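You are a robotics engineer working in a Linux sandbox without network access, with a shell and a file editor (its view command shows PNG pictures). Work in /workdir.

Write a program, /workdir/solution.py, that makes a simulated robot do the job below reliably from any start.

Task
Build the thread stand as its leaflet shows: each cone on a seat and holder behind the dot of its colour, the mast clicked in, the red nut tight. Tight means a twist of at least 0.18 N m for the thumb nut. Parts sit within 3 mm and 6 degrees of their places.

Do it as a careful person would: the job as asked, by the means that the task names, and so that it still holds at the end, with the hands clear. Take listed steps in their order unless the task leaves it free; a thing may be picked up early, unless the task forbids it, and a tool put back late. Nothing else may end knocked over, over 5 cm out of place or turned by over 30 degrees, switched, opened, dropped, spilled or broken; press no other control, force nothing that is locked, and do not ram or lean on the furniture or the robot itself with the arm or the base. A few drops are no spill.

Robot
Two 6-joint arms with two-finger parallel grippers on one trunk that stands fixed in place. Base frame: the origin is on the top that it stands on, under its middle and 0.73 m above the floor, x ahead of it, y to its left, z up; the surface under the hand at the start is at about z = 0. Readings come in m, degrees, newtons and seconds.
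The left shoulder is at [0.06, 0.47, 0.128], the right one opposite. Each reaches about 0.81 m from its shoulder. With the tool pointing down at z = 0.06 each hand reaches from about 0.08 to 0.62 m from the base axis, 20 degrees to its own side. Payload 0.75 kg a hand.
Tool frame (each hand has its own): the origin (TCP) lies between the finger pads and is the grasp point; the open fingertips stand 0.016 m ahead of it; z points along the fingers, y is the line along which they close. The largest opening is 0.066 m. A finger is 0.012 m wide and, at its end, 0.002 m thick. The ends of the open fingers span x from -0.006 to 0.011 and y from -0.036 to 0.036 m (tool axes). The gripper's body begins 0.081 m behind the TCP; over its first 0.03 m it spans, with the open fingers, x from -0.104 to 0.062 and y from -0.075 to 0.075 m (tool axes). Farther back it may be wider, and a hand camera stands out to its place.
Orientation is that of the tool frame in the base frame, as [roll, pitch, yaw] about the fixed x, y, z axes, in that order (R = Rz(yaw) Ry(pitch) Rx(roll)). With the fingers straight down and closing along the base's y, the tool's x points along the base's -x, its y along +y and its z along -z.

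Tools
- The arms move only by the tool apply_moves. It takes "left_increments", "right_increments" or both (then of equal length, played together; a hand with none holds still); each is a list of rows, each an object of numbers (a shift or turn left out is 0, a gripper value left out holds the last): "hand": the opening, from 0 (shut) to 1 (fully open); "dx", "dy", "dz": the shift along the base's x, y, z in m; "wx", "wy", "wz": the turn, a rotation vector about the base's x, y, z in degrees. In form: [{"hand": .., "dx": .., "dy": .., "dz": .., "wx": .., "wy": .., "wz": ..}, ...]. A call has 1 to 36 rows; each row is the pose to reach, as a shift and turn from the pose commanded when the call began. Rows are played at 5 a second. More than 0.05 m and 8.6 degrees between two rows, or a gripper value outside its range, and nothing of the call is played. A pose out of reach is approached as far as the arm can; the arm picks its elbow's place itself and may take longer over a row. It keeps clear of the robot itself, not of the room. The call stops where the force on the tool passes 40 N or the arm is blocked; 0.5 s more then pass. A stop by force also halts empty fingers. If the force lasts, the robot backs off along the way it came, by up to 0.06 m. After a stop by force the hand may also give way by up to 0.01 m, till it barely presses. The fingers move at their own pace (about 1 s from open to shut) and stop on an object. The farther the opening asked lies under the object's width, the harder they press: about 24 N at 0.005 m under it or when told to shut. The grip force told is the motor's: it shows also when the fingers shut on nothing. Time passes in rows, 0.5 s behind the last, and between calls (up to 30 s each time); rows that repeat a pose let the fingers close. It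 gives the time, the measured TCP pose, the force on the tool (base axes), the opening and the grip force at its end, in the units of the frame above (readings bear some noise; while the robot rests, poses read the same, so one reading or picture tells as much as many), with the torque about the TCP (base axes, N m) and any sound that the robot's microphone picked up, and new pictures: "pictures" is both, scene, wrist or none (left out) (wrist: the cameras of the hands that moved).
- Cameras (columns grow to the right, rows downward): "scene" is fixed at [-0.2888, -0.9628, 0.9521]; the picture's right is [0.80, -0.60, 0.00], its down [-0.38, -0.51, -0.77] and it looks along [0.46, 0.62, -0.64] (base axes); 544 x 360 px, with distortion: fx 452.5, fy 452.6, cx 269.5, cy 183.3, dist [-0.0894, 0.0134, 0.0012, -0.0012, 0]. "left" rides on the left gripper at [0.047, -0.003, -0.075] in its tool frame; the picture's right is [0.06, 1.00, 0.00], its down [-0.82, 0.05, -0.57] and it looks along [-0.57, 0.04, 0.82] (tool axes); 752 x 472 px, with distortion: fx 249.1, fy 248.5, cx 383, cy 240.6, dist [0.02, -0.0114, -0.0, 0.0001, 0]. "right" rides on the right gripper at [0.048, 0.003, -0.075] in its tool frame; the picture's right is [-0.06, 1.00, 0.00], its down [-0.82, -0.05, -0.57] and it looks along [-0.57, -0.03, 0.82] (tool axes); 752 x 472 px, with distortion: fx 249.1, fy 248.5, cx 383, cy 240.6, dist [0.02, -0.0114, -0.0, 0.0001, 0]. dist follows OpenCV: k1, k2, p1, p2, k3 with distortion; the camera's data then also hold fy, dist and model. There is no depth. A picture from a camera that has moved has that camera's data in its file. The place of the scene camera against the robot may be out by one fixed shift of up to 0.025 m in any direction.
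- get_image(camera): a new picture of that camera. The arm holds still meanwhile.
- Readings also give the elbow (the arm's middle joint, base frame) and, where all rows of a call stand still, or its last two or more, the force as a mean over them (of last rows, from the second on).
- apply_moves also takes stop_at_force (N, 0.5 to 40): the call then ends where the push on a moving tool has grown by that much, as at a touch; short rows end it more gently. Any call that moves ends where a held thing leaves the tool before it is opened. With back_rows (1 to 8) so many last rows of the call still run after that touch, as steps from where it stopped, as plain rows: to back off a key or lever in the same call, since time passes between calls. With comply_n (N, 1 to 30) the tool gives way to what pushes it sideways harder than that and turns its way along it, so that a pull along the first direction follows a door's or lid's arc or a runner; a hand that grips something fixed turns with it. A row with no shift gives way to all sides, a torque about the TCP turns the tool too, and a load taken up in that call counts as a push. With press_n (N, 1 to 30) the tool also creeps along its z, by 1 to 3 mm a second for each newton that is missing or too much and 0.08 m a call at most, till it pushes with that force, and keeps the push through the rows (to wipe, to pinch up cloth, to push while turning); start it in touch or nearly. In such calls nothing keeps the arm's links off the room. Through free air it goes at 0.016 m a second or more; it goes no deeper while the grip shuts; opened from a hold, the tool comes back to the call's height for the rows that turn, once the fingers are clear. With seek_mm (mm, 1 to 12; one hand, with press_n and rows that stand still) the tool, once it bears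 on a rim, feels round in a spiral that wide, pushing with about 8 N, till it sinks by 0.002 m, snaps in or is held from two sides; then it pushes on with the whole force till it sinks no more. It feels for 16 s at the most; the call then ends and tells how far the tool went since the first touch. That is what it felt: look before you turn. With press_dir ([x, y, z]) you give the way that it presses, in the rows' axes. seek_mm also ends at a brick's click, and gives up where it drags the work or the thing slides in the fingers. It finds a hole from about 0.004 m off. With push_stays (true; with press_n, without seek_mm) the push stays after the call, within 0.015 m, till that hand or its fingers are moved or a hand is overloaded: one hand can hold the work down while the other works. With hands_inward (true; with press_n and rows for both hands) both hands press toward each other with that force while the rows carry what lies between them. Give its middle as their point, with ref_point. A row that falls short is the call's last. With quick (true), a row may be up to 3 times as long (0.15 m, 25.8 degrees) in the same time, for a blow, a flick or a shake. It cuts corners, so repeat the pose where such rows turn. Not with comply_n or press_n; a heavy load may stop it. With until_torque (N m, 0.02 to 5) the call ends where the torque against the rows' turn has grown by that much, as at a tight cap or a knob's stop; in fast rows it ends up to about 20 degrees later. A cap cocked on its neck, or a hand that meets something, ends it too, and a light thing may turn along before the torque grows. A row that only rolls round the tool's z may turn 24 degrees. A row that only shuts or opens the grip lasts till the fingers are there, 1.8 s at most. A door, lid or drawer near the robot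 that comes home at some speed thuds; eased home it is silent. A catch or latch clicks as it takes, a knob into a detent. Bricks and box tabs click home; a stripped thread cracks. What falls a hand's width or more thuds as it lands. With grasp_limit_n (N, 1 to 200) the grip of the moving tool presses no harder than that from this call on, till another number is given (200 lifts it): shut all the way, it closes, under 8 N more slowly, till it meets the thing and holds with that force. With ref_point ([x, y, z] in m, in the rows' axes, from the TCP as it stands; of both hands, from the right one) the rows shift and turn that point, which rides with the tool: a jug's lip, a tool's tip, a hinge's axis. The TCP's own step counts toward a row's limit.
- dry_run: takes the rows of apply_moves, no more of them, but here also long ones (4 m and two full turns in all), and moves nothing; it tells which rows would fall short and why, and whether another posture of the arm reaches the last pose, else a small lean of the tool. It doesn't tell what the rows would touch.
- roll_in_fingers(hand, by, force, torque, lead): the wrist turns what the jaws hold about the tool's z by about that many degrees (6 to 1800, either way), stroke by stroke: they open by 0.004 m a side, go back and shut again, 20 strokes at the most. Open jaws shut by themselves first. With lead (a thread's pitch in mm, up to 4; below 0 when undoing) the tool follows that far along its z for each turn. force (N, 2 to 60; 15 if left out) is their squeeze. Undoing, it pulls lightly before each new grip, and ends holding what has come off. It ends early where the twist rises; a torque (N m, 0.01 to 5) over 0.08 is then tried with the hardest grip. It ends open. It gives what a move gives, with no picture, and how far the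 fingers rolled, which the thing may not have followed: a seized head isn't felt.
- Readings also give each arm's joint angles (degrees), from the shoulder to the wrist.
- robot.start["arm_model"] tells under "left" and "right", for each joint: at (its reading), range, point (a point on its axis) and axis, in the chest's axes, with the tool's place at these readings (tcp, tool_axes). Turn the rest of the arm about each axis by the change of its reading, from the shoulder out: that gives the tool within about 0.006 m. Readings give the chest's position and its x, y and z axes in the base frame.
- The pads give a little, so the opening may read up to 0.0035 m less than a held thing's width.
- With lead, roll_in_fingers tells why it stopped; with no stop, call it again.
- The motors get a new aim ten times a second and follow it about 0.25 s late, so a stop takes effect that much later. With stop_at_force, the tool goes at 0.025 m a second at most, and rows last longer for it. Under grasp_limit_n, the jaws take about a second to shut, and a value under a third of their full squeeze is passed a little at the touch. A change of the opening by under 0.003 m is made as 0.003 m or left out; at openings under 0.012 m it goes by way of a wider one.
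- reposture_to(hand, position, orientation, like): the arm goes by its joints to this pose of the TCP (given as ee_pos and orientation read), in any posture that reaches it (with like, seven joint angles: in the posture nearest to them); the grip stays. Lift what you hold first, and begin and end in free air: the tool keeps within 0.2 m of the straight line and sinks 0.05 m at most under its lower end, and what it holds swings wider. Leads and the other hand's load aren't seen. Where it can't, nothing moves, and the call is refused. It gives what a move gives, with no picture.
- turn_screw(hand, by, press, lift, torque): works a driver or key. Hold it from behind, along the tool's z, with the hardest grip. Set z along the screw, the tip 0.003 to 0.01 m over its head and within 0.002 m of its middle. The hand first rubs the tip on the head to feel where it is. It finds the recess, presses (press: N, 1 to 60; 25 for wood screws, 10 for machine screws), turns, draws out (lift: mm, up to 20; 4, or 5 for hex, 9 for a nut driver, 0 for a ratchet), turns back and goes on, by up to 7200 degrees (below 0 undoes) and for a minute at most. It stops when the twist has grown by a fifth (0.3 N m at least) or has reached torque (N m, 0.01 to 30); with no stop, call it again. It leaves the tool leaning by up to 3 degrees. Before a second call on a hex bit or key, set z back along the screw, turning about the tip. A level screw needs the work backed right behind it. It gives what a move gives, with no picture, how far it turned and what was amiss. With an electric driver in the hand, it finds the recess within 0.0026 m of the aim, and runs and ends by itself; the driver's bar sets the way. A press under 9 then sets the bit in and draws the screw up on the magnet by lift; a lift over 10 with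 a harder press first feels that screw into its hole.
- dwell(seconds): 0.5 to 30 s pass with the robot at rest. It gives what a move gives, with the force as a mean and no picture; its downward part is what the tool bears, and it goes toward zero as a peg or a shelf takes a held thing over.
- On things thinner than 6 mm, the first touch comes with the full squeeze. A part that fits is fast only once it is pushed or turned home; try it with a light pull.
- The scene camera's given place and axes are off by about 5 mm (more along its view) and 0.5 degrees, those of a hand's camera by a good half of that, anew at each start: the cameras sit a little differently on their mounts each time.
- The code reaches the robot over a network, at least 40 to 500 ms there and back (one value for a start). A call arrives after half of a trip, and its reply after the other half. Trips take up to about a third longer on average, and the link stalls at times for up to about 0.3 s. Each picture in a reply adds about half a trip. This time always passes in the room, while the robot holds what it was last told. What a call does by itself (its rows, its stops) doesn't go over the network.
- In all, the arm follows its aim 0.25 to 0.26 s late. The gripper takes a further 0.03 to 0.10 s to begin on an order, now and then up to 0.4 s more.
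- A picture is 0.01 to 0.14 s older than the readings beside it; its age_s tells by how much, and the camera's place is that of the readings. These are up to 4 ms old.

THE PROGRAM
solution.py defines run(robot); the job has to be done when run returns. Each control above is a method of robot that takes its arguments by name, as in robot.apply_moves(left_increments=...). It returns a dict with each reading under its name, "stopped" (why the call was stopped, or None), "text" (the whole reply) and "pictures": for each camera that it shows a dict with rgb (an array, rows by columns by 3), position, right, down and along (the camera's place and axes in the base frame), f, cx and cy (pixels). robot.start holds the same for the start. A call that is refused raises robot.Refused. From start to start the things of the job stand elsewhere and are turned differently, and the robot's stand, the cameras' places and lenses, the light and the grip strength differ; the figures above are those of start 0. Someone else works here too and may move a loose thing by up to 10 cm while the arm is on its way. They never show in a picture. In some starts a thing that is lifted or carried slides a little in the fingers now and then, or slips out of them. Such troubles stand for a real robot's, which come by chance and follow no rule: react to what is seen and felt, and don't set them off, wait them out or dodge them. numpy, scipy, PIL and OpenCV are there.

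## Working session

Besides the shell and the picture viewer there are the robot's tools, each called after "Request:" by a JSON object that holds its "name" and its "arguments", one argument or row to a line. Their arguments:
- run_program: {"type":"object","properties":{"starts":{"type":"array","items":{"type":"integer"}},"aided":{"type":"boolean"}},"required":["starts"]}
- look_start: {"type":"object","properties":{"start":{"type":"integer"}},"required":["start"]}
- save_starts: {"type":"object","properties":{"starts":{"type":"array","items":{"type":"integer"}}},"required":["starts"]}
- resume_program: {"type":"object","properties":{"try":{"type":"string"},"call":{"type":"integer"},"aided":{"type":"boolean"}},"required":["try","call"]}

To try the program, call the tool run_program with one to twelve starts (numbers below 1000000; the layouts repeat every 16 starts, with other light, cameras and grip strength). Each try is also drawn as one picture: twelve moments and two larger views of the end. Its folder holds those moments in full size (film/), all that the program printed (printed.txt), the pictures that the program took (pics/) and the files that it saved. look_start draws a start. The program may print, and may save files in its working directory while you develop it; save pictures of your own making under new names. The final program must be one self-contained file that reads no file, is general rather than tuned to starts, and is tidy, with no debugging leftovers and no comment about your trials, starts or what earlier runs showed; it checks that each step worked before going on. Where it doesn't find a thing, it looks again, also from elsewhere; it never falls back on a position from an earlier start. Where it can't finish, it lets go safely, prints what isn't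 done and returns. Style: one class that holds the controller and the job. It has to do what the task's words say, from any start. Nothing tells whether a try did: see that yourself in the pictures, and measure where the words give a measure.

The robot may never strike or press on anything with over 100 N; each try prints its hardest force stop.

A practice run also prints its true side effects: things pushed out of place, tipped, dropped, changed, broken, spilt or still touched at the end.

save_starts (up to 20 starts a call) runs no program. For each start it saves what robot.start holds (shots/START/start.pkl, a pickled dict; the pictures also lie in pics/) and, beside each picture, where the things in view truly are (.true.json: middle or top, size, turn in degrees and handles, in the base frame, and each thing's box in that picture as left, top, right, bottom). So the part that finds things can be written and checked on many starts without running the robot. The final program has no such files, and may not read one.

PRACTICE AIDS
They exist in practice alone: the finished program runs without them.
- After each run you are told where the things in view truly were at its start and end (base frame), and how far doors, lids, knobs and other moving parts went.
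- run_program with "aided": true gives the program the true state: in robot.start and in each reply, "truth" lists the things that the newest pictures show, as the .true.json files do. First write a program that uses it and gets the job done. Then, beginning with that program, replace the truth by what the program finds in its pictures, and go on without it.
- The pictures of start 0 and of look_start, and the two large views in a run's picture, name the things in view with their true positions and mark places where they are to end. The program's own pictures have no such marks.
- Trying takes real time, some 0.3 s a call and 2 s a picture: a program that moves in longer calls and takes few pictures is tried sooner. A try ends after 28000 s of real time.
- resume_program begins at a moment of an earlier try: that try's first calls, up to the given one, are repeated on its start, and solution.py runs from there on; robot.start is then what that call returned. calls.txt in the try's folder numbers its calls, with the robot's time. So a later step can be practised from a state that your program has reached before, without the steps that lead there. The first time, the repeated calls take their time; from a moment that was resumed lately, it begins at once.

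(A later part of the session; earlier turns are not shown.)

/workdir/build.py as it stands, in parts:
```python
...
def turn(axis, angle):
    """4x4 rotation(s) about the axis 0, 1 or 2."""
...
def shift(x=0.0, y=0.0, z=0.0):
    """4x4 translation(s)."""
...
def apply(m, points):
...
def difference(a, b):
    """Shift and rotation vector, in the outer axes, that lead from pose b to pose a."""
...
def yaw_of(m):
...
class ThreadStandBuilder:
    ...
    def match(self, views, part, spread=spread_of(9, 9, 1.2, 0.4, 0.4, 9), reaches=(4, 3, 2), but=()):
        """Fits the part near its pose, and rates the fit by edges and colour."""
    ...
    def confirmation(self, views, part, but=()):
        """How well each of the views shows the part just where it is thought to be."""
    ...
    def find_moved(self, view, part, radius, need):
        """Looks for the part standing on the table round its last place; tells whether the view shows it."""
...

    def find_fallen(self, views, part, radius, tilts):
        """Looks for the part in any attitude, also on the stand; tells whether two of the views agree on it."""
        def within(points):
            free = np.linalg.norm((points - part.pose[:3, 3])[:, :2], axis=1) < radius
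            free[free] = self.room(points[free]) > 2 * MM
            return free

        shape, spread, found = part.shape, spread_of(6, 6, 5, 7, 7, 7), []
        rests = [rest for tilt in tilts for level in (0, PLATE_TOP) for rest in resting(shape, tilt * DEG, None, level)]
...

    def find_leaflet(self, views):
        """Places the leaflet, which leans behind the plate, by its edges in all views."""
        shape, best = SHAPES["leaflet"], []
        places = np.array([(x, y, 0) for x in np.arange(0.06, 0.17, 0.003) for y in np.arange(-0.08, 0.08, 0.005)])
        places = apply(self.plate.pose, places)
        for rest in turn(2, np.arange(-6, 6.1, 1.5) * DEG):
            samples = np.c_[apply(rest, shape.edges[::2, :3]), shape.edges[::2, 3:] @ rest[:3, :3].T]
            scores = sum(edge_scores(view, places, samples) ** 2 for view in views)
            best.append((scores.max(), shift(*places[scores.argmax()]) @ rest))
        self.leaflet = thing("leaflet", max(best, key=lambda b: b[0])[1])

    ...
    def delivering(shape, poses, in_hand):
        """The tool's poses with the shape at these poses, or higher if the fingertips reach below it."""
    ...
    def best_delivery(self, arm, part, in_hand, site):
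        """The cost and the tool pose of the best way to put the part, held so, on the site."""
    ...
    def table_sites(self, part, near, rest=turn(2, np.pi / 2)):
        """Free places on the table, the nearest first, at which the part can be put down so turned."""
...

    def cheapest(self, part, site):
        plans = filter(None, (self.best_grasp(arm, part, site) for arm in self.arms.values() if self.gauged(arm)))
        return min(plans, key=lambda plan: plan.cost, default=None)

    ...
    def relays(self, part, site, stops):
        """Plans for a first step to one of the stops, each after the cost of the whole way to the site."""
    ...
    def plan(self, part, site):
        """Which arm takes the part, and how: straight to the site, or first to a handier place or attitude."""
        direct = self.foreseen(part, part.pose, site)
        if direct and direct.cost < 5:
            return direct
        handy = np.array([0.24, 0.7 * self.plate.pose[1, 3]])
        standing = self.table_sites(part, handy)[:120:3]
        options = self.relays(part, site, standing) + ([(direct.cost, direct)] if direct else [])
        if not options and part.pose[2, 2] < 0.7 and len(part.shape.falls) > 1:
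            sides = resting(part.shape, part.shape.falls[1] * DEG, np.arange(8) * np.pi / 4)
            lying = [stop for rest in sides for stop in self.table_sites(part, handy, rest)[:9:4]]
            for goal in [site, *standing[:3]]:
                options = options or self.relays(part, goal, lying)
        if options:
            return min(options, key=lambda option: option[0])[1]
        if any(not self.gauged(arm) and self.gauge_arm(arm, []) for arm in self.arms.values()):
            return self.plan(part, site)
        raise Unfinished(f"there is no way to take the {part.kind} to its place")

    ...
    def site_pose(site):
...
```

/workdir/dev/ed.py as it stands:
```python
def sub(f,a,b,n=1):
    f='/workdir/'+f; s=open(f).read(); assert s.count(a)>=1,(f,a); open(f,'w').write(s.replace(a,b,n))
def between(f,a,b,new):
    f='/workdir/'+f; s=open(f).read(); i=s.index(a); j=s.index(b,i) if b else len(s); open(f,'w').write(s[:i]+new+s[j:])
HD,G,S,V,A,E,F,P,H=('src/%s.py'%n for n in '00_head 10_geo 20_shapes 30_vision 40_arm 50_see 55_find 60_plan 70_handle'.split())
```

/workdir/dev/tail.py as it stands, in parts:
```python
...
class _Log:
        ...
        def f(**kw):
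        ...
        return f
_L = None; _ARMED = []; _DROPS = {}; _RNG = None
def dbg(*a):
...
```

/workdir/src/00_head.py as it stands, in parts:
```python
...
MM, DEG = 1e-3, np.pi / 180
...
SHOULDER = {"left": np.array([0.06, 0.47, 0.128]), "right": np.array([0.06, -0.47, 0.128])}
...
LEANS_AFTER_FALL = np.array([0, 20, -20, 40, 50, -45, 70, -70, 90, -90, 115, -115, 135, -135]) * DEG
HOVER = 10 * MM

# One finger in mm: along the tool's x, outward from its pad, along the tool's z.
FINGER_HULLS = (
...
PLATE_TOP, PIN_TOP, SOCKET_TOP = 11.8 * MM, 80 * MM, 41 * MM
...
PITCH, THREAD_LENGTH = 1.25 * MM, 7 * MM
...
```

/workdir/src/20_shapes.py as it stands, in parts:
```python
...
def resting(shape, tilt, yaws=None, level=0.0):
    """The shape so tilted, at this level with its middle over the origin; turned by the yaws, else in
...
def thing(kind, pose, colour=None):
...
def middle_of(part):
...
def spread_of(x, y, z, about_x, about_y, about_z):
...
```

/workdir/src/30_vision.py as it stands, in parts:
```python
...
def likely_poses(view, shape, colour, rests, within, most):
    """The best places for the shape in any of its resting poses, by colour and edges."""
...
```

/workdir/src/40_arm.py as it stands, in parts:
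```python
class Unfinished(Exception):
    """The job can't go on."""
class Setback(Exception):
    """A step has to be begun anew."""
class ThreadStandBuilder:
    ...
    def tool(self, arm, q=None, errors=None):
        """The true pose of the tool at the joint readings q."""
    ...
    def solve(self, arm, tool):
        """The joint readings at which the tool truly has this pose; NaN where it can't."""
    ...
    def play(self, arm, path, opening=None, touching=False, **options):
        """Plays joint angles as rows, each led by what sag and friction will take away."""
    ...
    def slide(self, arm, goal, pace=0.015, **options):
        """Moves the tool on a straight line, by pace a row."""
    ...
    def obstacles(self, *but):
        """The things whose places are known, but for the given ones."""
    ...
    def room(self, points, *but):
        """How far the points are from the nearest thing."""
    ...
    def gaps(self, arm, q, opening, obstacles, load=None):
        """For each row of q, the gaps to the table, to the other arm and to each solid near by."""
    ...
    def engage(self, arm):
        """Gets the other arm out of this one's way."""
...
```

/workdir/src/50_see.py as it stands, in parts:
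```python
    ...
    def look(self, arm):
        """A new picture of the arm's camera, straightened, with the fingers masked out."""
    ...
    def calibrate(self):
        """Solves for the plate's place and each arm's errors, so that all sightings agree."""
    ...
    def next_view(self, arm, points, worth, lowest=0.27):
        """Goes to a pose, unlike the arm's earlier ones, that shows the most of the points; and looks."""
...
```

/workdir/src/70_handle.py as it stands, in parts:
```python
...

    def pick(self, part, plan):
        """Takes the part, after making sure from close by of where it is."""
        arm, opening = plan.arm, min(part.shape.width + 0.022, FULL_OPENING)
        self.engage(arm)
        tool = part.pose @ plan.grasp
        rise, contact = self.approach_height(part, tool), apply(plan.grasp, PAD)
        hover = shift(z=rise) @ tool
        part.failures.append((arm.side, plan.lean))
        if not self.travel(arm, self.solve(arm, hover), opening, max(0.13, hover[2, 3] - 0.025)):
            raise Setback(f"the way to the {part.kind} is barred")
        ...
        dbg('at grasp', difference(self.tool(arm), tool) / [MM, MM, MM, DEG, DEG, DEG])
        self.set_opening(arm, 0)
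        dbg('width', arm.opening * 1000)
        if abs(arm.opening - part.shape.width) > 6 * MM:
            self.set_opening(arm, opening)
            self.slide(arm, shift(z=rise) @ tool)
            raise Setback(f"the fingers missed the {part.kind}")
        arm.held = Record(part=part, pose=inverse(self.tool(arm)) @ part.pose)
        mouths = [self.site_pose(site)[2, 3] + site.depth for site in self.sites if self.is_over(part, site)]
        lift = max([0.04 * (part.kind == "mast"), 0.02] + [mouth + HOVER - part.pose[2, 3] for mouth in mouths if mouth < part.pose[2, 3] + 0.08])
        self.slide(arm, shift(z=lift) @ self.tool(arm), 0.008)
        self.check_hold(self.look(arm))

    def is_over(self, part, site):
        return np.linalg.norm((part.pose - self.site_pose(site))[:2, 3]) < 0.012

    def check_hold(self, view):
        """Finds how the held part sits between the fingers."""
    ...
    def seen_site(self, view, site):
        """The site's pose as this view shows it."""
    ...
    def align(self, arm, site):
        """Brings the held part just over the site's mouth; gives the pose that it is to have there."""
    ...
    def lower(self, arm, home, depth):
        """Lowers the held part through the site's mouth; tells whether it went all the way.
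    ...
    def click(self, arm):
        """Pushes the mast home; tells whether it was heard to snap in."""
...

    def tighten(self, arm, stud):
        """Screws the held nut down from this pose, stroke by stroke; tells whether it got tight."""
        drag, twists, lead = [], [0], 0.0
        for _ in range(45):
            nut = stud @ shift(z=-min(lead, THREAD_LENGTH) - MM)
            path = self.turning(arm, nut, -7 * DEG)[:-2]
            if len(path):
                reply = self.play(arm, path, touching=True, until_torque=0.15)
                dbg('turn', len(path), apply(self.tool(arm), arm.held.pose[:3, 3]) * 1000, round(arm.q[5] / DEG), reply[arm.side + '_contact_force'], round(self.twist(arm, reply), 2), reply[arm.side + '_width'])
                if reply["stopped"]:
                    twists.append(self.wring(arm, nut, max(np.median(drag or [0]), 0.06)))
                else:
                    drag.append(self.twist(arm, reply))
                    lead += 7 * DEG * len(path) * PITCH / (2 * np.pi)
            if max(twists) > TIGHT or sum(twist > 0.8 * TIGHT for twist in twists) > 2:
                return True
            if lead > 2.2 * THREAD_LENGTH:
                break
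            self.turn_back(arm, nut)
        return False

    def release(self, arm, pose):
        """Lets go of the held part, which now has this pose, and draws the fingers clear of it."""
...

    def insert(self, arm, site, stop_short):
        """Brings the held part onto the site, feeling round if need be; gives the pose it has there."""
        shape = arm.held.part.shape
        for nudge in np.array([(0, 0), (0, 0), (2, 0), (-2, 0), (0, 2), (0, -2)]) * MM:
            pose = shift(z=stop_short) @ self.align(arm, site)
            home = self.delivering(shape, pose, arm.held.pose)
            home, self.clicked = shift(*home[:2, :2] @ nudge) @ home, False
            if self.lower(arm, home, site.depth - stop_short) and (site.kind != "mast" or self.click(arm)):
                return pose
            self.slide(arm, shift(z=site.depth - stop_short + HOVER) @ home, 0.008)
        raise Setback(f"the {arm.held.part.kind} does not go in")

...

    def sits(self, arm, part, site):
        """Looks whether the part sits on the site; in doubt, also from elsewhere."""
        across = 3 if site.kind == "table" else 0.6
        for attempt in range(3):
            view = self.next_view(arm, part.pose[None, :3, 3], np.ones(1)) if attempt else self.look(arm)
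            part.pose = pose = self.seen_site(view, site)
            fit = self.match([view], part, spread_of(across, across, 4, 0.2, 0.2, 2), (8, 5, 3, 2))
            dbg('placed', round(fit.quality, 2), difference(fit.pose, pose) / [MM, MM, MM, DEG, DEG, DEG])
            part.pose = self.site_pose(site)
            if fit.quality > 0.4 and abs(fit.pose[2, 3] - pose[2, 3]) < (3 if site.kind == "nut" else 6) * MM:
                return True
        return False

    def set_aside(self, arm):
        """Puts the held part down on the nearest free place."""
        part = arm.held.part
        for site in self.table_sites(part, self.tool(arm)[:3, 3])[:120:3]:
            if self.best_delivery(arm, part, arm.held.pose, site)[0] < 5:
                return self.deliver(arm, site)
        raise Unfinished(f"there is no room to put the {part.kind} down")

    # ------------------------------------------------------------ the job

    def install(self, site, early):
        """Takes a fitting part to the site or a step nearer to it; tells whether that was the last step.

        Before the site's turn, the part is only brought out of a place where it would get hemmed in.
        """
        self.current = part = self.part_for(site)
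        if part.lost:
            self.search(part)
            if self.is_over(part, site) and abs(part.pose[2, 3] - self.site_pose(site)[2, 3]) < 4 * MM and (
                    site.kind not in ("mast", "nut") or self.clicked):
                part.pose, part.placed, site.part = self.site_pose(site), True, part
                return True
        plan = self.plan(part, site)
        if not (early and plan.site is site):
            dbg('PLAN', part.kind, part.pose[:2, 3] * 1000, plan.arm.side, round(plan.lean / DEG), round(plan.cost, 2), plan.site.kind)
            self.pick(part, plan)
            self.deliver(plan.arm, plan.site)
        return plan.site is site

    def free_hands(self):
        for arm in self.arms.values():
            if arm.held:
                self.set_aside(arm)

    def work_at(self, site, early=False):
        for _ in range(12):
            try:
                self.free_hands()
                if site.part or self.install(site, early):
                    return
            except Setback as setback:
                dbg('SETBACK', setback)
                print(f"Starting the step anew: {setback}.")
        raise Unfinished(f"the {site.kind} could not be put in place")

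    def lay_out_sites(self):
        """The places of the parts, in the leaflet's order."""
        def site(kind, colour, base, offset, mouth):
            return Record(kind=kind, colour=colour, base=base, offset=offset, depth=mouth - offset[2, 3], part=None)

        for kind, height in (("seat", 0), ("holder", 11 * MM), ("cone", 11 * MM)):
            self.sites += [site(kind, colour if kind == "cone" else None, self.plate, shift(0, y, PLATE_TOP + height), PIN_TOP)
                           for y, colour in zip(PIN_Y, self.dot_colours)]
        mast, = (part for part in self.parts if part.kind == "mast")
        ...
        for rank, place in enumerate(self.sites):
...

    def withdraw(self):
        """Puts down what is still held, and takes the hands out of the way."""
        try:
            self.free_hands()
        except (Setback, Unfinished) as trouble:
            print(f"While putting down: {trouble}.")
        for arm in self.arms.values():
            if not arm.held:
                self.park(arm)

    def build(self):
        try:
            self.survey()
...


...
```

View /tmp/o.png

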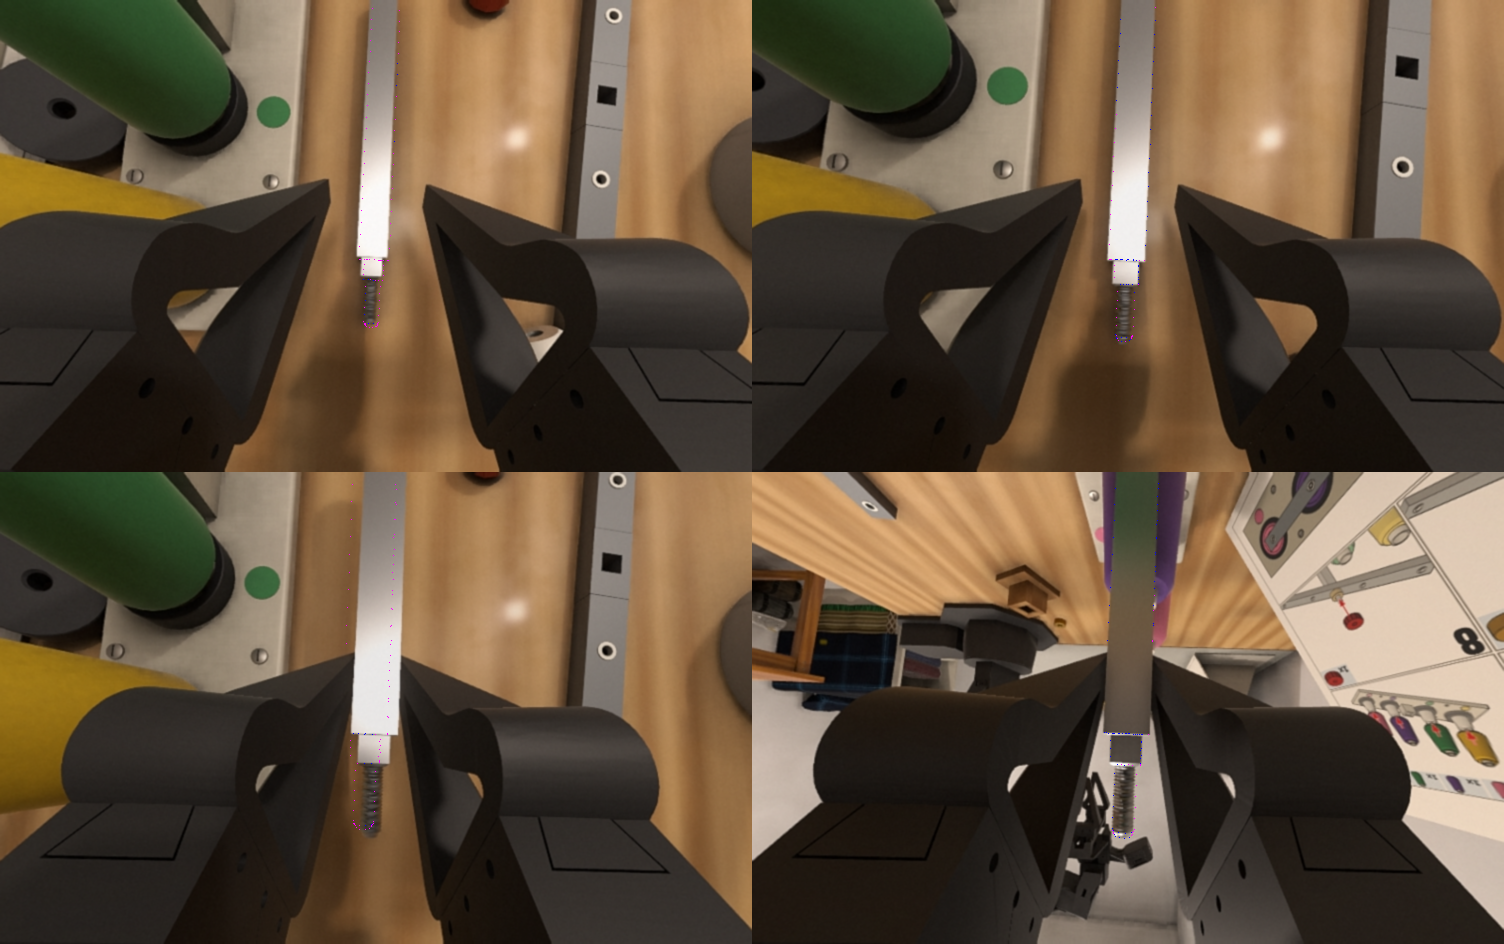

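```bash
cd /workdir/dev && python3 - <<'E'
from ed import *
between(F,'    def find_fallen(','    def find_leaflet(','''    def plausible(self, guess):
        """Whether a fallen part could lie so: resting on something, and not where another of its kind is."""
        skin = apply(guess.pose, guess.shape.skin)
        apart = [np.linalg.norm(middle_of(t) - middle_of(guess)) for t in self.obstacles() if t.kind == guess.kind]
        return (-8 * MM < min(skin[:, 2].min(), self.room(skin).min()) < 5 * MM
                and min(apart, default=1) > 0.75 * min(guess.shape.width, guess.shape.height))

    def find_fallen(self, views, part, radius, need):
        """Looks for the part in any attitude, also on the stand; tells whether two of the views agree on it."""
        def within(points):
            free = np.linalg.norm((points - part.pose[:3, 3])[:, :2], axis=1) < radius
            free[free] = self.room(points[free]) > 2 * MM
            return free

        shape, found = part.shape, []
        rests = [rest for tilt in shape.falls + shape.askew for level in (0, PLATE_TOP)
                 for rest in resting(shape, tilt * DEG, None, level)]
        guesses = [(pose, spread_of(6, 6, 5, 7, 7, 7))
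                   for pose in likely_poses(views[0], shape, part.colour or "steel", rests, within, 20)]
        guesses += [(shift(z=up * MM) @ self.site_pose(site), spread_of(0.6, 0.6, 3, 0.5, 0.5, 2))
                    for site in self.sites if site.base is self.plate or site.base.placed for up in (0, 6, 11)]
        for pose, spread in guesses:
            guess = thing(part.kind, pose, part.colour)
            fit = self.match(views[:1], guess, spread)
            if fit.quality > 0.35:
                guess.pose = fit.pose
                guess.pose = self.match(views, guess, spread, (6, 4, 3, 2)).pose
                if self.plausible(guess):
                    found.append((np.sort(self.confirmation(views, guess))[-2:] @ (0.7, 0.3), guess))
        quality, best = max(found, key=lambda f: f[0], default=(0, None))
        dbg('fallen', round(quality, 2), best is not None and np.r_[middle_of(best) * 1000, np.arccos(best.pose[2, 2].clip(-1, 1)) / DEG])
        if quality > need:
            upright = shift(*middle_of(best)) @ turn(2, yaw_of(best.pose)) @ shift(*-shape.middle)
            part.pose = upright if best.pose[2, 2] > np.cos(5 * DEG) else best.pose
        return quality > need

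    def search(self, part):
        """Looks from several sides for a part that is no longer where it was."""
        arms = sorted(filter(self.gauged, self.arms.values()),
                      key=lambda arm: np.linalg.norm(SHOULDER[arm.side] - part.pose[:3, 3]))
        grid = np.array([(x, y, 0) for x in np.linspace(-1, 1, 7) for y in np.linspace(-1, 1, 7)])
        views, lowest = [], 0.27 if part.kind == "mast" else 0.17
        for arm, radius, need in zip(itertools.cycle(arms), (0.13, 0.2, 0.3, 0.5), (0.66, 0.58, 0.5, 0.5)):
            points, worth = part.pose[:3, 3] * [1, 1, 0] + 0.8 * radius * grid, np.exp(-(grid ** 2).sum(1))
            self.engage(arm)
            for _ in range(4):
                views.insert(0, self.next_view(arm, points, worth, lowest))
                if (self.find_moved(views[0], part, radius + 0.1, 0.75)
                        or len(views) > 1 and self.find_fallen(views[:4], part, radius + 0.1, need)):
                    part.lost = False
                    return
        raise Unfinished(f"the {part.kind} is lost")

''')
# lying stops as a helper
sub(P,'''    def cheapest(self''','''    def lying_sites(self, part, near):
        """Free places on the table at which the part can be laid on its side, in several directions."""
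        sides = [rest for tilt in part.shape.falls[1:2] for rest in resting(part.shape, tilt * DEG, np.arange(8) * np.pi / 4)]
        return [site for rest in sides for site in self.table_sites(part, near, rest)[:9:4]]

    def cheapest(self''')
between(P,'        if not options and part.pose[2, 2] < 0.7','        if options:','''        if not options and part.pose[2, 2] < 0.7:
            lying = self.lying_sites(part, handy)
            for goal in [site, *standing[:3]]:
                options = options or self.relays(part, goal, lying)
''')
# grip and lift apart
sub(H,'''    def pick(self, part, plan):
        """Takes the part, after making sure from close by of where it is."""''','''    def grip(self, part, plan):
        """Takes hold of the part, after making sure from close by of where it is."""''')
between(H,'        mouths = [self.site_pose','    def is_over','''
    def lift(self, arm):
        """Raises the held part clear of what it stood in or on, and looks how it is held."""
        part = arm.held.part
        rises = [self.site_pose(site)[2, 3] + site.depth + HOVER - part.pose[2, 3]
                 for site in self.sites if self.is_over(part, site)]
        rise = max([0.04 if part.kind == "mast" else 0.02] + [rise for rise in rises if rise < 0.09])
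        self.slide(arm, shift(z=rise) @ self.tool(arm), 0.008)
        self.check_hold(self.look(arm))

''')
between(H,'    def insert(','    def sits(','''    def insert(self, arm, site):
        """Brings the held part onto the site, feeling round if need be."""
        part = arm.held.part
        short = {"nut": THREAD_LENGTH, "mast": 2 * MM}.get(site.kind, 0)
        for ahead, aside in np.array(NUDGES) * MM:
            home = self.delivering(part.shape, shift(z=short) @ self.align(arm, site), arm.held.pose)
            x, y = home[:2, 1]
            home, self.clicked = shift(aside * x + ahead * y, aside * y - ahead * x) @ home, False
            if self.lower(arm, home, site.depth - short) and (site.kind != "mast" or self.click(arm)):
                return
            self.slide(arm, shift(z=site.depth - short + HOVER) @ home, 0.008)
        raise Setback(f"the {part.kind} does not go in")

    def leave(self, arm, site):
        """Fastens the held part on the site if it is the nut, lets go and looks whether it sits there."""
        part = arm.held.part
        fast = site.kind != "nut" or self.tighten(arm, site)
        if site.kind == "nut": dbg('TIGHT', fast)
        self.release(arm, self.site_pose(site))
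        part.failures = []
        part.lost = not self.sits(arm, part, site)
        if part.lost or not fast:
            raise Setback(f"the {part.kind} does not sit " + ("in its place" if part.lost else "tight"))
        if site.kind != "table":
            part.placed, site.part = True, part
            if site.base is self.plate:
                self.calibrate()

''')
sub(H,'''    def tighten(self, arm, stud):
        """Screws the held nut down from this pose, stroke by stroke; tells whether it got tight."""
        drag, twists, lead = [], [0], 0.0
        for _ in range(45):
            nut = stud @ shift(z=-min(lead, THREAD_LENGTH) - MM)''','''    def tighten(self, arm, site):
        """Screws the held nut down the stud, stroke by stroke; tells whether it got tight."""
        drag, twists, lead = [], [0], 0.0
        for _ in range(45):
            nut = self.site_pose(site) @ shift(z=max(THREAD_LENGTH - lead, 0) - MM)''')
between(H,'    def sits(','    # ------------------------------------------------------------ the job','''    def sits(self, arm, part, site):
        """Looks whether the part sits on the site; in doubt, also from elsewhere."""
        across, heights = 3 if site.kind == "table" else 0.6, []
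        for attempt in range(3):
            view = self.next_view(arm, part.pose[None, :3, 3], np.ones(1)) if attempt else self.look(arm)
            part.pose = pose = self.seen_site(view, site)
            fit = self.match([view], part, spread_of(across, across, 4, 0.2, 0.2, 2), (8, 5, 3, 2))
            dbg('placed', round(fit.quality, 2), difference(fit.pose, pose) / [MM, MM, MM, DEG, DEG, DEG])
            part.pose = self.site_pose(site)
            if fit.quality > 0.4:
                heights.append(fit.pose[2, 3] - pose[2, 3])
                if abs(np.median(heights)) < (3 if site.kind == "nut" else 6) * MM:
                    return True
        return False

    def set_aside(self, arm):
        """Puts the held part down on a free place near by; upright, unless the hand can't do that."""
        part, here = arm.held.part, self.tool(arm)[:3, 3]
        sites = self.table_sites(part, here)[:120:3] + self.lying_sites(part, here)
        costs = np.array([self.best_delivery(arm, part, arm.held.pose, site)[0] for site in sites])
        if not np.isfinite(costs).any():
            raise Unfinished(f"there is no room to put the {part.kind} down")
        site = sites[costs.clip(5).argmin()]
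        self.insert(arm, site)
        self.leave(arm, site)

    def let_down(self, arm):
        """Lowers the held part onto whatever is under it, and lets go."""
        path = self.solve(arm, shift(z=-np.arange(0, 0.3, 0.004)) @ self.tool(arm))
        path = path[np.isfinite(path[:, 0])]
        free = self.gaps(arm, path, arm.opening, self.obstacles(), arm.held).min(1) > 0
        self.play(arm, [arm.q, *path[:np.argmin(np.r_[free, False])]], touching=True)
        self.release(arm, self.tool(arm) @ arm.held.pose)

''')
between(H,'        if part.lost:\n            self.search','    def free_hands','''        if part.lost:
            self.search(part)
        there = self.is_over(part, site) and part.pose[2, 2] > 0.99
        height = part.pose[2, 3] - self.site_pose(site)[2, 3]
        if there and abs(height) < 4 * MM and site.kind != "nut" and (site.kind != "mast" or self.clicked):
            part.pose, part.placed, site.part = self.site_pose(site), True, part
            return True
        threaded = there and site.kind == "nut" and abs(height) < THREAD_LENGTH - MM
        plan = threaded and self.cheapest(part, site) or self.plan(part, site)
        if not (early and plan.site is site):
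            dbg('PLAN', part.kind, part.pose[:2, 3] * 1000, plan.arm.side, round(plan.lean / DEG), round(plan.cost, 2), plan.site.kind)
            self.grip(part, plan)
            if not threaded:
                self.lift(plan.arm)
                self.insert(plan.arm, plan.site)
            self.leave(plan.arm, plan.site)
        return plan.site is site

''')
between(H,'    def free_hands','    def lay_out_sites','''    def work_at(self, site, early=False):
        """Fills the site, beginning anew after each setback."""
        for _ in range(12):
            try:
                for arm in self.arms.values():
                    if arm.held:
                        self.set_aside(arm)
                if site.part or self.install(site, early):
                    return
            except Setback as setback:
                dbg('SETBACK', setback)
                print(f"Starting the step anew: {setback}.")
        raise Unfinished(f"the {site.kind} could not be put in place")

''')
between(H,'    def withdraw','    def build','''    def withdraw(self):
        """Puts down what is still held, and takes the hands out of the way."""
        for arm, step in itertools.product(self.arms.values(), (self.set_aside, self.let_down, self.park)):
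            try:
                if arm.held or step == self.park:
                    step(arm)
            except (Setback, Unfinished, self.robot.Refused) as trouble:
                print(f"While clearing the {arm.side} hand: {trouble}.")

''')
sub(HD,'HOVER = 10 * MM\n','''HOVER = 10 * MM
NUDGES = ((0, 0), (0, 0), (2, 0), (-2, 0), (0, 2), (0, -2), (4, 0), (-4, 0), (6.5, 0), (-6.5, 0))  # mm
''')
E
cd .. && sed -i 's/_DROPS = {}; _RNG = None/_DROPS = {}; _RNG = None/' dev/tail.py && ./mk.sh && sed -n '/def grip/,/def is_over/p' src/70_handle.py | tail -22
```

```text
            self.slide(arm, shift(z=height) @ tool, 0.008)
        if not self.settle(arm, tool, 1.6 * MM, 1.8 * MM, 2):
            self.settle(arm, tool, 2.5 * MM, 3 * MM, 3)
        dbg('at grasp', difference(self.tool(arm), tool) / [MM, MM, MM, DEG, DEG, DEG])
        self.set_opening(arm, 0)
        dbg('width', arm.opening * 1000)
        if abs(arm.opening - part.shape.width) > 6 * MM:
            self.set_opening(arm, opening)
            self.slide(arm, shift(z=rise) @ tool)
            raise Setback(f"the fingers missed the {part.kind}")
        arm.held = Record(part=part, pose=inverse(self.tool(arm)) @ part.pose)

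    def lift(self, arm):
        """Raises the held part clear of what it stood in or on, and looks how it is held."""
        part = arm.held.part
        rises = [self.site_pose(site)[2, 3] + site.depth + HOVER - part.pose[2, 3]
                 for site in self.sites if self.is_over(part, site)]
        rise = max([0.04 if part.kind == "mast" else 0.02] + [rise for rise in rises if rise < 0.09])
        self.slide(arm, shift(z=rise) @ self.tool(arm), 0.008)
        self.check_hold(self.look(arm))

    def is_over(self, part, site):
```

Request:
{"name": "run_program", "arguments": {
  "starts": [32,34,35,13,14,15],
  "aided": true
}}

```text
start 32: the program ran to its end; ended at 946 s after 401 calls; force stops 0; side effects: none; picture: runs/022_start32/film.png
truly, at the start (base frame, m): cone seat middle [0.259, 0.037, 0.006], turned -109.0 degrees; cone holder middle [0.243, 0.148, 0.021], turned -91.0 degrees; overlock thread cone middle [0.319, -0.448, 0.054], turned -89.0 degrees; cone seat middle [0.32, 0.205, 0.006], turned -65.0 degrees; cone holder middle [0.091, 0.028, 0.021], turned -121.0 degrees; overlock thread cone middle [0.445, -0.495, 0.054], turned 131.0 degrees; cone seat middle [0.321, 0.12, 0.006], turned -88.0 degrees; cone holder middle [0.234, -0.128, 0.021], turned -77.0 degrees; overlock thread cone middle [0.298, -0.365, 0.054], turned -76.0 degrees; cone seat middle [0.451, 0.229, 0.006], turned -130.0 degrees; cone holder middle [0.166, -0.04, 0.021], turned -100.0 degrees; overlock thread cone middle [0.414, -0.408, 0.054], turned -101.0 degrees; thread guide bar middle [0.428, -0.148, 0.006], turned 84.0 degrees; brass collar middle [0.151, -0.152, 0.005], turned 99.0 degrees; square mast middle [0.113, -0.301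, 0.111], turned -122.0 degrees; thumb nut middle [0.255, -0.219, 0.008], turned -46.0 degrees
truly, at the end (base frame, m): cone seat middle [0.36, -0.264, 0.018], turned -124.0 degrees; cone holder middle [0.36, 0.004, 0.044], turned -89.0 degrees; overlock thread cone middle [0.36, 0.005, 0.077], turned -43.0 degrees; cone seat middle [0.36, -0.079, 0.018], turned -34.0 degrees; overlock thread cone middle [0.361, -0.078, 0.077], turned -153.0 degrees; cone seat middle [0.36, -0.182, 0.018], turned -28.0 degrees; cone holder middle [0.36, -0.264, 0.044], turned -108.0 degrees; overlock thread cone middle [0.361, -0.182, 0.077], turned -46.0 degrees; cone seat middle [0.36, 0.005, 0.018], turned -174.0 degrees; cone holder middle [0.36, -0.182, 0.044], turned -114.0 degrees; overlock thread cone middle [0.359, -0.265, 0.077], turned -68.0 degrees; thread guide bar middle [0.36, -0.13, 0.183], turned -90.0 degrees; brass collar middle [0.36, -0.13, 0.194], turned 25.0 degrees; square mast middle [0.36, -0.13, 0.113], turned -90.0 degrees; thumb nut middle [0.36, -0.13, 0.207], turned -97.0 degrees; press ram middle [0.355, 0.399, 0.054], turned -90.0 degrees
The thread stand is built.
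real 847 cpu 50

start 34: the program ran to its end; ended at 912 s after 446 calls; force stops 0; side effects: none; picture: runs/022_start34/film.png
truly, at the start (base frame, m): cone seat middle [0.337, 0.098, 0.006], turned -85.0 degrees; cone holder middle [0.289, 0.21, 0.021], turned 75.0 degrees; overlock thread cone middle [0.316, -0.489, 0.054], turned -67.0 degrees; cone seat middle [0.361, 0.208, 0.006], turned -108.0 degrees; cone holder middle [0.14, 0.007, 0.021], turned -59.0 degrees; overlock thread cone middle [0.401, -0.483, 0.054], turned -88.0 degrees; cone seat middle [0.425, 0.092, 0.006], turned -95.0 degrees; cone holder middle [0.201, 0.024, 0.021], turned -94.0 degrees; overlock thread cone middle [0.306, -0.371, 0.054], turned -112.0 degrees; cone seat middle [0.578, 0.19, 0.006], turned -110.0 degrees; cone holder middle [0.217, -0.065, 0.021], turned -122.0 degrees; overlock thread cone middle [0.438, -0.394, 0.054], turned -100.0 degrees; thread guide bar middle [0.306, -0.103, 0.006], turned -90.0 degrees; brass collar middle [0.481, -0.069, 0.005], turned -151.0 degrees; square mast middle [0.149, -0.215, 0.111], turned -101.0 degrees; thumb nut middle [0.252, -0.149, 0.008], turned -84.0 degrees
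truly, at the end (base frame, m): cone seat middle [0.41, -0.182, 0.018], turned -99.0 degrees; cone holder middle [0.41, 0.005, 0.044], turned 79.0 degrees; overlock thread cone middle [0.41, 0.006, 0.077], turned -22.0 degrees; cone seat middle [0.41, 0.005, 0.018], turned -123.0 degrees; overlock thread cone middle [0.411, -0.079, 0.077], turned -43.0 degrees; cone seat middle [0.41, -0.264, 0.018], turned -169.0 degrees; overlock thread cone middle [0.411, -0.181, 0.077], turned -96.0 degrees; cone seat middle [0.41, -0.078, 0.018], turned -157.0 degrees; cone holder middle [0.411, -0.264, 0.044], turned -154.0 degrees; overlock thread cone middle [0.412, -0.263, 0.077], turned -85.0 degrees; thread guide bar middle [0.41, -0.13, 0.183], turned -90.0 degrees; brass collar middle [0.41, -0.131, 0.194], turned 15.0 degrees; square mast middle [0.41, -0.13, 0.113], turned 180.0 degrees; thumb nut middle [0.41, -0.13, 0.207], turned -138.0 degrees; palm knob middle [0.26, 0.455, 0.013], turned -90.0 degrees; press lever middle [0.325, 0.41, 0.015], turned -90.0 degrees
The thread stand is built.
real 796 cpu 51

start 35: the program ran to its end; ended at 909 s after 384 calls; force stops 0; side effects: none; picture: runs/022_start35/film.png
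truly, at the start (base frame, m): cone seat middle [0.329, -0.142, 0.006], turned -97.0 degrees; cone holder middle [0.265, -0.068, 0.021], turned -107.0 degrees; overlock thread cone middle [0.276, -0.716, 0.054], turned -92.0 degrees; cone seat middle [0.345, -0.026, 0.006], turned -80.0 degrees; cone holder middle [0.202, -0.179, 0.021], turned -84.0 degrees; overlock thread cone middle [0.546, -0.609, 0.054], turned -123.0 degrees; cone seat middle [0.425, -0.146, 0.006], turned -117.0 degrees; cone holder middle [0.292, -0.359, 0.021], turned -92.0 degrees; overlock thread cone middle [0.282, -0.576, 0.054], turned -88.0 degrees; cone seat middle [0.442, -0.058, 0.006], turned -92.0 degrees; cone holder middle [0.232, -0.25, 0.021], turned -179.0 degrees; overlock thread cone middle [0.416, -0.666, 0.054], turned -119.0 degrees; thread guide bar middle [0.104, -0.218, 0.006], turned -72.0 degrees; brass collar middle [0.286, -0.46, 0.005], turned -136.0 degrees; square mast middle [0.188, -0.591, 0.111], turned -69.0 degrees; thumb nut middle [0.237, -0.409, 0.008], turned -87.0 degrees
truly, at the end (base frame, m): cone seat middle [0.41, -0.432, 0.018], turned -67.0 degrees; overlock thread cone middle [0.41, -0.246, 0.077], turned -2.0 degrees; cone seat middle [0.41, -0.245, 0.018], turned -65.0 degrees; overlock thread cone middle [0.412, -0.328, 0.077], turned -93.0 degrees; cone seat middle [0.41, -0.514, 0.018], turned 137.0 degrees; overlock thread cone middle [0.411, -0.431, 0.077], turned -44.0 degrees; cone seat middle [0.41, -0.328, 0.018], turned -48.0 degrees; overlock thread cone middle [0.41, -0.514, 0.077], turned -60.0 degrees; thread guide bar middle [0.41, -0.38, 0.183], turned -90.0 degrees; brass collar middle [0.41, -0.38, 0.194], turned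 -30.0 degrees; square mast middle [0.41, -0.38, 0.113], turned 0.0 degrees; thumb nut middle [0.41, -0.38, 0.207], turned -142.0 degrees; return spring middle [0.26, 0.275, 0.013], turned -90.0 degrees; palm knob middle [0.26, 0.205, 0.013], turned -90.0 degrees; mast block middle [0.188, -0.592, 0.02], turned -69.0 degrees; press lever middle [0.325, 0.16, 0.015], turned -90.0 degrees
The thread stand is built.
real 791 cpu 39

start 13: the program ran to its end; ended at 923 s after 416 calls; force stops 0; side effects: none; picture: runs/022_start13/film.png
truly, at the start (base frame, m): cone seat middle [0.268, 0.106, 0.006], turned -72.0 degrees; cone holder middle [0.108, 0.095, 0.021], turned -75.0 degrees; overlock thread cone middle [0.201, -0.329, 0.054], turned -77.0 degrees; cone seat middle [0.245, 0.221, 0.006], turned -76.0 degrees; cone holder middle [0.114, 0.027, 0.021], turned -127.0 degrees; overlock thread cone middle [0.428, -0.5, 0.054], turned 149.0 degrees; cone seat middle [0.389, 0.105, 0.006], turned -72.0 degrees; cone holder middle [0.186, 0.022, 0.021], turned -87.0 degrees; overlock thread cone middle [0.292, -0.354, 0.054], turned -125.0 degrees; cone seat middle [0.377, 0.21, 0.006], turned -162.0 degrees; cone holder middle [0.186, -0.056, 0.021], turned -87.0 degrees; overlock thread cone middle [0.394, -0.348, 0.054], turned -69.0 degrees; thread guide bar middle [0.254, -0.123, 0.006], turned -98.0 degrees; brass collar middle [0.443, 0.026, 0.005], turned 138.0 degrees; square mast middle [0.079, -0.248, 0.111], turned -66.0 degrees; thumb nut middle [0.179, -0.13, 0.008], turned -73.0 degrees
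truly, at the end (base frame, m): cone seat middle [0.36, -0.182, 0.018], turned -88.0 degrees; overlock thread cone middle [0.36, 0.004, 0.077], turned -60.0 degrees; cone seat middle [0.36, 0.003, 0.018], turned -75.0 degrees; cone holder middle [0.36, -0.078, 0.044], turned -95.0 degrees; overlock thread cone middle [0.361, -0.077, 0.077], turned -151.0 degrees; cone seat middle [0.361, -0.264, 0.018], turned -176.0 degrees; overlock thread cone middle [0.361, -0.182, 0.077], turned -109.0 degrees; cone seat middle [0.36, -0.079, 0.018], turned 154.0 degrees; overlock thread cone middle [0.36, -0.264, 0.077], turned -54.0 degrees; thread guide bar middle [0.36, -0.13, 0.183], turned -90.0 degrees; brass collar middle [0.36, -0.131, 0.194], turned 92.0 degrees; square mast middle [0.36, -0.13, 0.113], turned -90.0 degrees; thumb nut middle [0.36, -0.13, 0.207], turned -115.0 degrees; press ram middle [0.355, 0.399, 0.054], turned -90.0 degrees; pivot pin middle [0.355, 0.349, 0.03], turned -90.0 degrees; press lever middle [0.275, 0.41, 0.015], turned -90.0 degrees
The thread stand is built.
real 836 cpu 56

start 14: the program ran to its end; ended at 874 s after 413 calls; force stops 0; side effects: none; picture: runs/022_start14/film.png
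truly, at the start (base frame, m): cone seat middle [0.254, 0.147, 0.006], turned -88.0 degrees; cone holder middle [0.161, 0.175, 0.021], turned -115.0 degrees; overlock thread cone middle [0.294, -0.485, 0.054], turned -70.0 degrees; cone seat middle [0.306, 0.231, 0.006], turned -94.0 degrees; cone holder middle [0.085, 0.013, 0.021], turned -116.0 degrees; overlock thread cone middle [0.424, -0.493, 0.054], turned -86.0 degrees; cone seat middle [0.332, 0.114, 0.006], turned -74.0 degrees; cone holder middle [0.201, 0.05, 0.021], turned -80.0 degrees; overlock thread cone middle [0.307, -0.394, 0.054], turned -89.0 degrees; cone seat middle [0.505, 0.147, 0.006], turned -73.0 degrees; cone holder middle [0.208, -0.089, 0.021], turned -87.0 degrees; overlock thread cone middle [0.385, -0.403, 0.054], turned -85.0 degrees; thread guide bar middle [0.267, -0.144, 0.006], turned -90.0 degrees; brass collar middle [0.417, -0.103, 0.005], turned -19.0 degrees; square mast middle [0.175, -0.352, 0.111], turned -62.0 degrees; thumb nut middle [0.118, -0.145, 0.008], turned -118.0 degrees
truly, at the end (base frame, m): cone seat middle [0.361, -0.078, 0.018], turned -105.0 degrees; cone holder middle [0.36, 0.004, 0.044], turned -114.0 degrees; overlock thread cone middle [0.359, 0.003, 0.077], turned -11.0 degrees; cone seat middle [0.36, 0.005, 0.018], turned -94.0 degrees; overlock thread cone middle [0.36, -0.078, 0.077], turned -26.0 degrees; cone seat middle [0.36, -0.264, 0.018], turned -119.0 degrees; overlock thread cone middle [0.36, -0.182, 0.077], turned -59.0 degrees; cone seat middle [0.361, -0.182, 0.018], turned -118.0 degrees; cone holder middle [0.36, -0.264, 0.044], turned -101.0 degrees; overlock thread cone middle [0.359, -0.264, 0.077], turned -56.0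 degrees; thread guide bar middle [0.36, -0.13, 0.183], turned 90.0 degrees; brass collar middle [0.36, -0.13, 0.194], turned -108.0 degrees; square mast middle [0.36, -0.13, 0.113], turned 0.0 degrees; thumb nut middle [0.36, -0.13, 0.207], turned -158.0 degrees; press ram middle [0.355, 0.399, 0.054], turned -90.0 degrees; pivot pin middle [0.355, 0.349, 0.03], turned -90.0 degrees
The thread stand is built.
real 820 cpu 57

start 15: the program ran to its end; ended at 775 s after 367 calls; force stops 0; side effects: none; picture: runs/022_start15/film.png
truly, at the start (base frame, m): cone seat middle [0.328, 0.052, 0.006], turned -95.0 degrees; cone holder middle [0.172, 0.09, 0.021], turned -59.0 degrees; overlock thread cone middle [0.351, -0.541, 0.054], turned -105.0 degrees; cone seat middle [0.34, 0.135, 0.006], turned -87.0 degrees; cone holder middle [0.312, -0.108, 0.021], turned -104.0 degrees; overlock thread cone middle [0.582, -0.504, 0.054], turned -80.0 degrees; cone seat middle [0.497, 0.052, 0.006], turned -73.0 degrees; cone holder middle [0.22, -0.02, 0.021], turned -87.0 degrees; overlock thread cone middle [0.329, -0.429, 0.054], turned -100.0 degrees; cone seat middle [0.472, 0.132, 0.006], turned -89.0 degrees; cone holder middle [0.214, -0.106, 0.021], turned -89.0 degrees; overlock thread cone middle [0.436, -0.448, 0.054], turned -73.0 degrees; thread guide bar middle [0.125, -0.131, 0.006], turned 100.0 degrees; brass collar middle [0.209, -0.439, 0.005], turned -26.0 degrees; square mast middle [0.237, -0.34, 0.111], turned -112.0 degrees; thumb nut middle [0.295, -0.212, 0.008], turned -95.0 degrees
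truly, at the end (base frame, m): cone seat middle [0.41, -0.232, 0.018], turned -79.0 degrees; overlock thread cone middle [0.41, -0.045, 0.077], turned -30.0 degrees; cone seat middle [0.41, -0.046, 0.018], turned -72.0 degrees; cone holder middle [0.41, -0.314, 0.044], turned -120.0 degrees; overlock thread cone middle [0.41, -0.128, 0.077], turned 111.0 degrees; cone seat middle [0.41, -0.315, 0.018], turned -42.0 degrees; overlock thread cone middle [0.41, -0.232, 0.077], turned -84.0 degrees; cone seat middle [0.41, -0.129, 0.018], turned -148.0 degrees; overlock thread cone middle [0.409, -0.315, 0.077], turned -43.0 degrees; thread guide bar middle [0.41, -0.18, 0.183], turned 90.0 degrees; square mast middle [0.41, -0.18, 0.113], turned -180.0 degrees; thumb nut middle [0.41, -0.18, 0.207], turned -158.0 degrees; palm knob middle [0.26, 0.405, 0.013], turned -90.0 degrees; press ram middle [0.405, 0.349, 0.054], turned -90.0 degrees; mast block middle [0.237, -0.34, 0.02], turned -112.0 degrees; press lever middle [0.325, 0.36, 0.015], turned -90.0 degrees
The thread stand is built.
real 686 cpu 47
```

```bash
cd /workdir && cp build.py dev/build_022.py && python3 dev/summ.py 022; python3 dev/stats.py 022; ls runs/022_start15; grep -h "tight\|TIGHT" runs/022_start15/dbg.txt
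```

```text
022_start13 seL10 seL20 se20 se30 nr nr ho10 ho ho ho coL10>t <203 hand 0.72 [ 3  1 -4  0 -6  0]> co10 co co co ma ba10 co <329 again 0.74 [-0.26 -0.31 0.91]> nu <409 the torque grew by the amount asked; the c> TIGHT True 

022_start14 seL10 seL20 seL10>t se se30 hoL10 <140 placed 0.62 [0 0 3 0 0 0]> ho ho-12 ho co>t <210 placed 0.53 [ 1  2 -4  0  0  0]> co10 co co co ma <283 again 0.6 [-0.55 0.72 -9.87]> <285 again 0.62 [ 0.6 -0.54 -9.53]> ba10 nr co nu <407 the torque grew by the amount asked; the c> TIGHT True 

022_start15 seL20 seL40 se10 se30 nr nr nr nr ho10 <119 placed 0.76 [0 0 4 0 0 0]> ho ho ho co10 co-12 co co ma ba co nu <308 hand 0.76 [ 0 -3  0  0  0  0]> <359 the torque grew by the amount asked; the c> TIGHT True 

022_start32 seL10 seL20 se30 se10 hoL10 ho-12 ho ho ba>t co10 co co co ma <265 again 0.53 [ -2.01 -3.4 -10.94]> <267 again 0.5 [ -2.05 0.89 -11.41]> ba co10 nu <390 the torque grew by the amount asked; the c> TIGHT True 

022_start34 seL10 seL30 se30 seL>t se10 hoL10 ho ho ho co-12>t co20 co10 co co ma <press 22> ba10 co10 nu <435 the torque grew by the amount asked; the c> TIGHT True 

022_start35 se se10 se se ho nr ho ho ho co co co-12 co ma nr ba co10 <297 hand 0.7 [ 0 -1  2  0 -4  0]> nu <378 the torque grew by the amount asked; the c> TIGHT True 

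hand bar 14 q [0.87 0.88 0.91 0.96] z [-0.18  0.08  0.38] xy95 0.5
hand collar 19 q [0.67 0.67 0.75 0.88] z [-3.61  0.23  2.49] xy95 1.5
hand cone 51 q [0.78 0.83 0.87 0.92] z [-0.59 -0.02  0.97] xy95 1.4
hand holder 49 q [0.74 0.75 0.88 0.98] z [-0.88 -0.1   0.92] xy95 1.6
hand mast 13 q [0.71 0.72 0.83 0.88] z [-1.38  0.02  2.09] xy95 1.1
hand nut 13 q [0.65 0.66 0.74 0.82] z [-0.01  0.28  1.05] xy95 1.9
hand seat 59 q [0.72 0.8  0.89 1.  ] z [-0.93  0.05  0.54] xy95 1.3
locate bar 14 q [0.94 0.94 0.96 1.  ] z [-0.22  0.1   2.01] xy95 1.8
locate collar 18 q [0.64 0.69 0.84 0.97] z [-2.39  0.85  3.72] xy95 3.3
locate cone 48 q [0.72 0.8  0.92 0.97] z [-1.62  0.08  2.92] xy95 3.5
locate holder 48 q [0.73 0.75 0.82 0.96] z [-1.88  0.48  4.73] xy95 2.2
locate mast 12 q [0.54 0.57 0.77 0.83] z [-0.09 -0.03  0.04] xy95 3.4
locate nut 12 q [0.73 0.75 0.79 0.84] z [-0.79  0.07  1.39] xy95 1.9
locate seat 52 q [0.8  0.82 0.93 1.  ] z [-3.08 -0.08  4.29] xy95 3.1
mast bar 6 q [0.64 0.66 0.73 0.88] z [-0.38  0.33  1.07] xy95 1.0
mast collar 6 q [0.81 0.83 0.9  0.92] z [0.11 0.7  1.5 ] xy95 1.0
mast nut 5 q [0.76 0.76 0.8  0.81] z [-0.9  -0.32  0.43] xy95 0.8
placed bar 6 q [0.9  0.91 0.94 0.96] z [0.05 0.76 1.6 ] xy95 0.7
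placed bar>t 1 q [0.99 0.99 0.99 0.99] z [-0.22 -0.22 -0.22] xy95 1.6
placed collar 6 q [0.62 0.62 0.81 0.88] z [-1.59 -0.96  0.02] xy95 0.8
placed collar>t 3 q [0.53 0.57 0.89 0.95] z [-3.89  0.22  0.23] xy95 1.8
placed cone 24 q [0.72 0.73 0.86 0.96] z [-0.49  0.55  1.92] xy95 1.6
placed holder 24 q [0.62 0.71 0.85 0.98] z [-0.93  0.81  3.53] xy95 0.9
placed mast 6 q [0.71 0.72 0.78 0.83] z [-0.7   1.02  2.3 ] xy95 0.5
placed nut 6 q [0.69 0.69 0.73 0.85] z [-1.17 -0.12  1.45] xy95 0.6
placed seat 24 q [0.75 0.81 0.9  0.96] z [-0.71  0.05  1.28] xy95 1.1
placed seat>t 2 q [0.93 0.93 0.94 0.95] z [-0.42  0.27  0.96] xy95 2.2
width bar 7 q [21.2 21.2 21.4 21.6]
width collar 9 q [20.4  20.44 20.7  21.  ]
width cone 24 q [43.7  43.93 45.35 46.8 ]
width holder 24 q [29.1  29.21 29.7  30.9 ]
width mast 6 q [15.1  15.18 15.4  15.6 ]
width nut 6 q [29.9  29.92 30.25 30.9 ]
width seat 26 q [52.1  52.6  54.65 55.  ]
calls.txt
dbg.txt
film
film.png
log.pkl
looks.pkl
pics
printed.txt
solution.py
state_103.pkl
state_119.pkl
state_135.pkl
state_154.pkl
state_171.pkl
state_190.pkl
state_208.pkl
state_225.pkl
state_242.pkl
state_261.pkl
state_280.pkl
state_299.pkl
state_30.pkl
state_49.pkl
state_66.pkl
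state_85.pkl
[360 765s] tight 0.21 64
[361 766s] tight 0.28 67
[362 767s] tight 0.29 70
[363 768s] tight 0.3 73
[363 768s] TIGHT True
```

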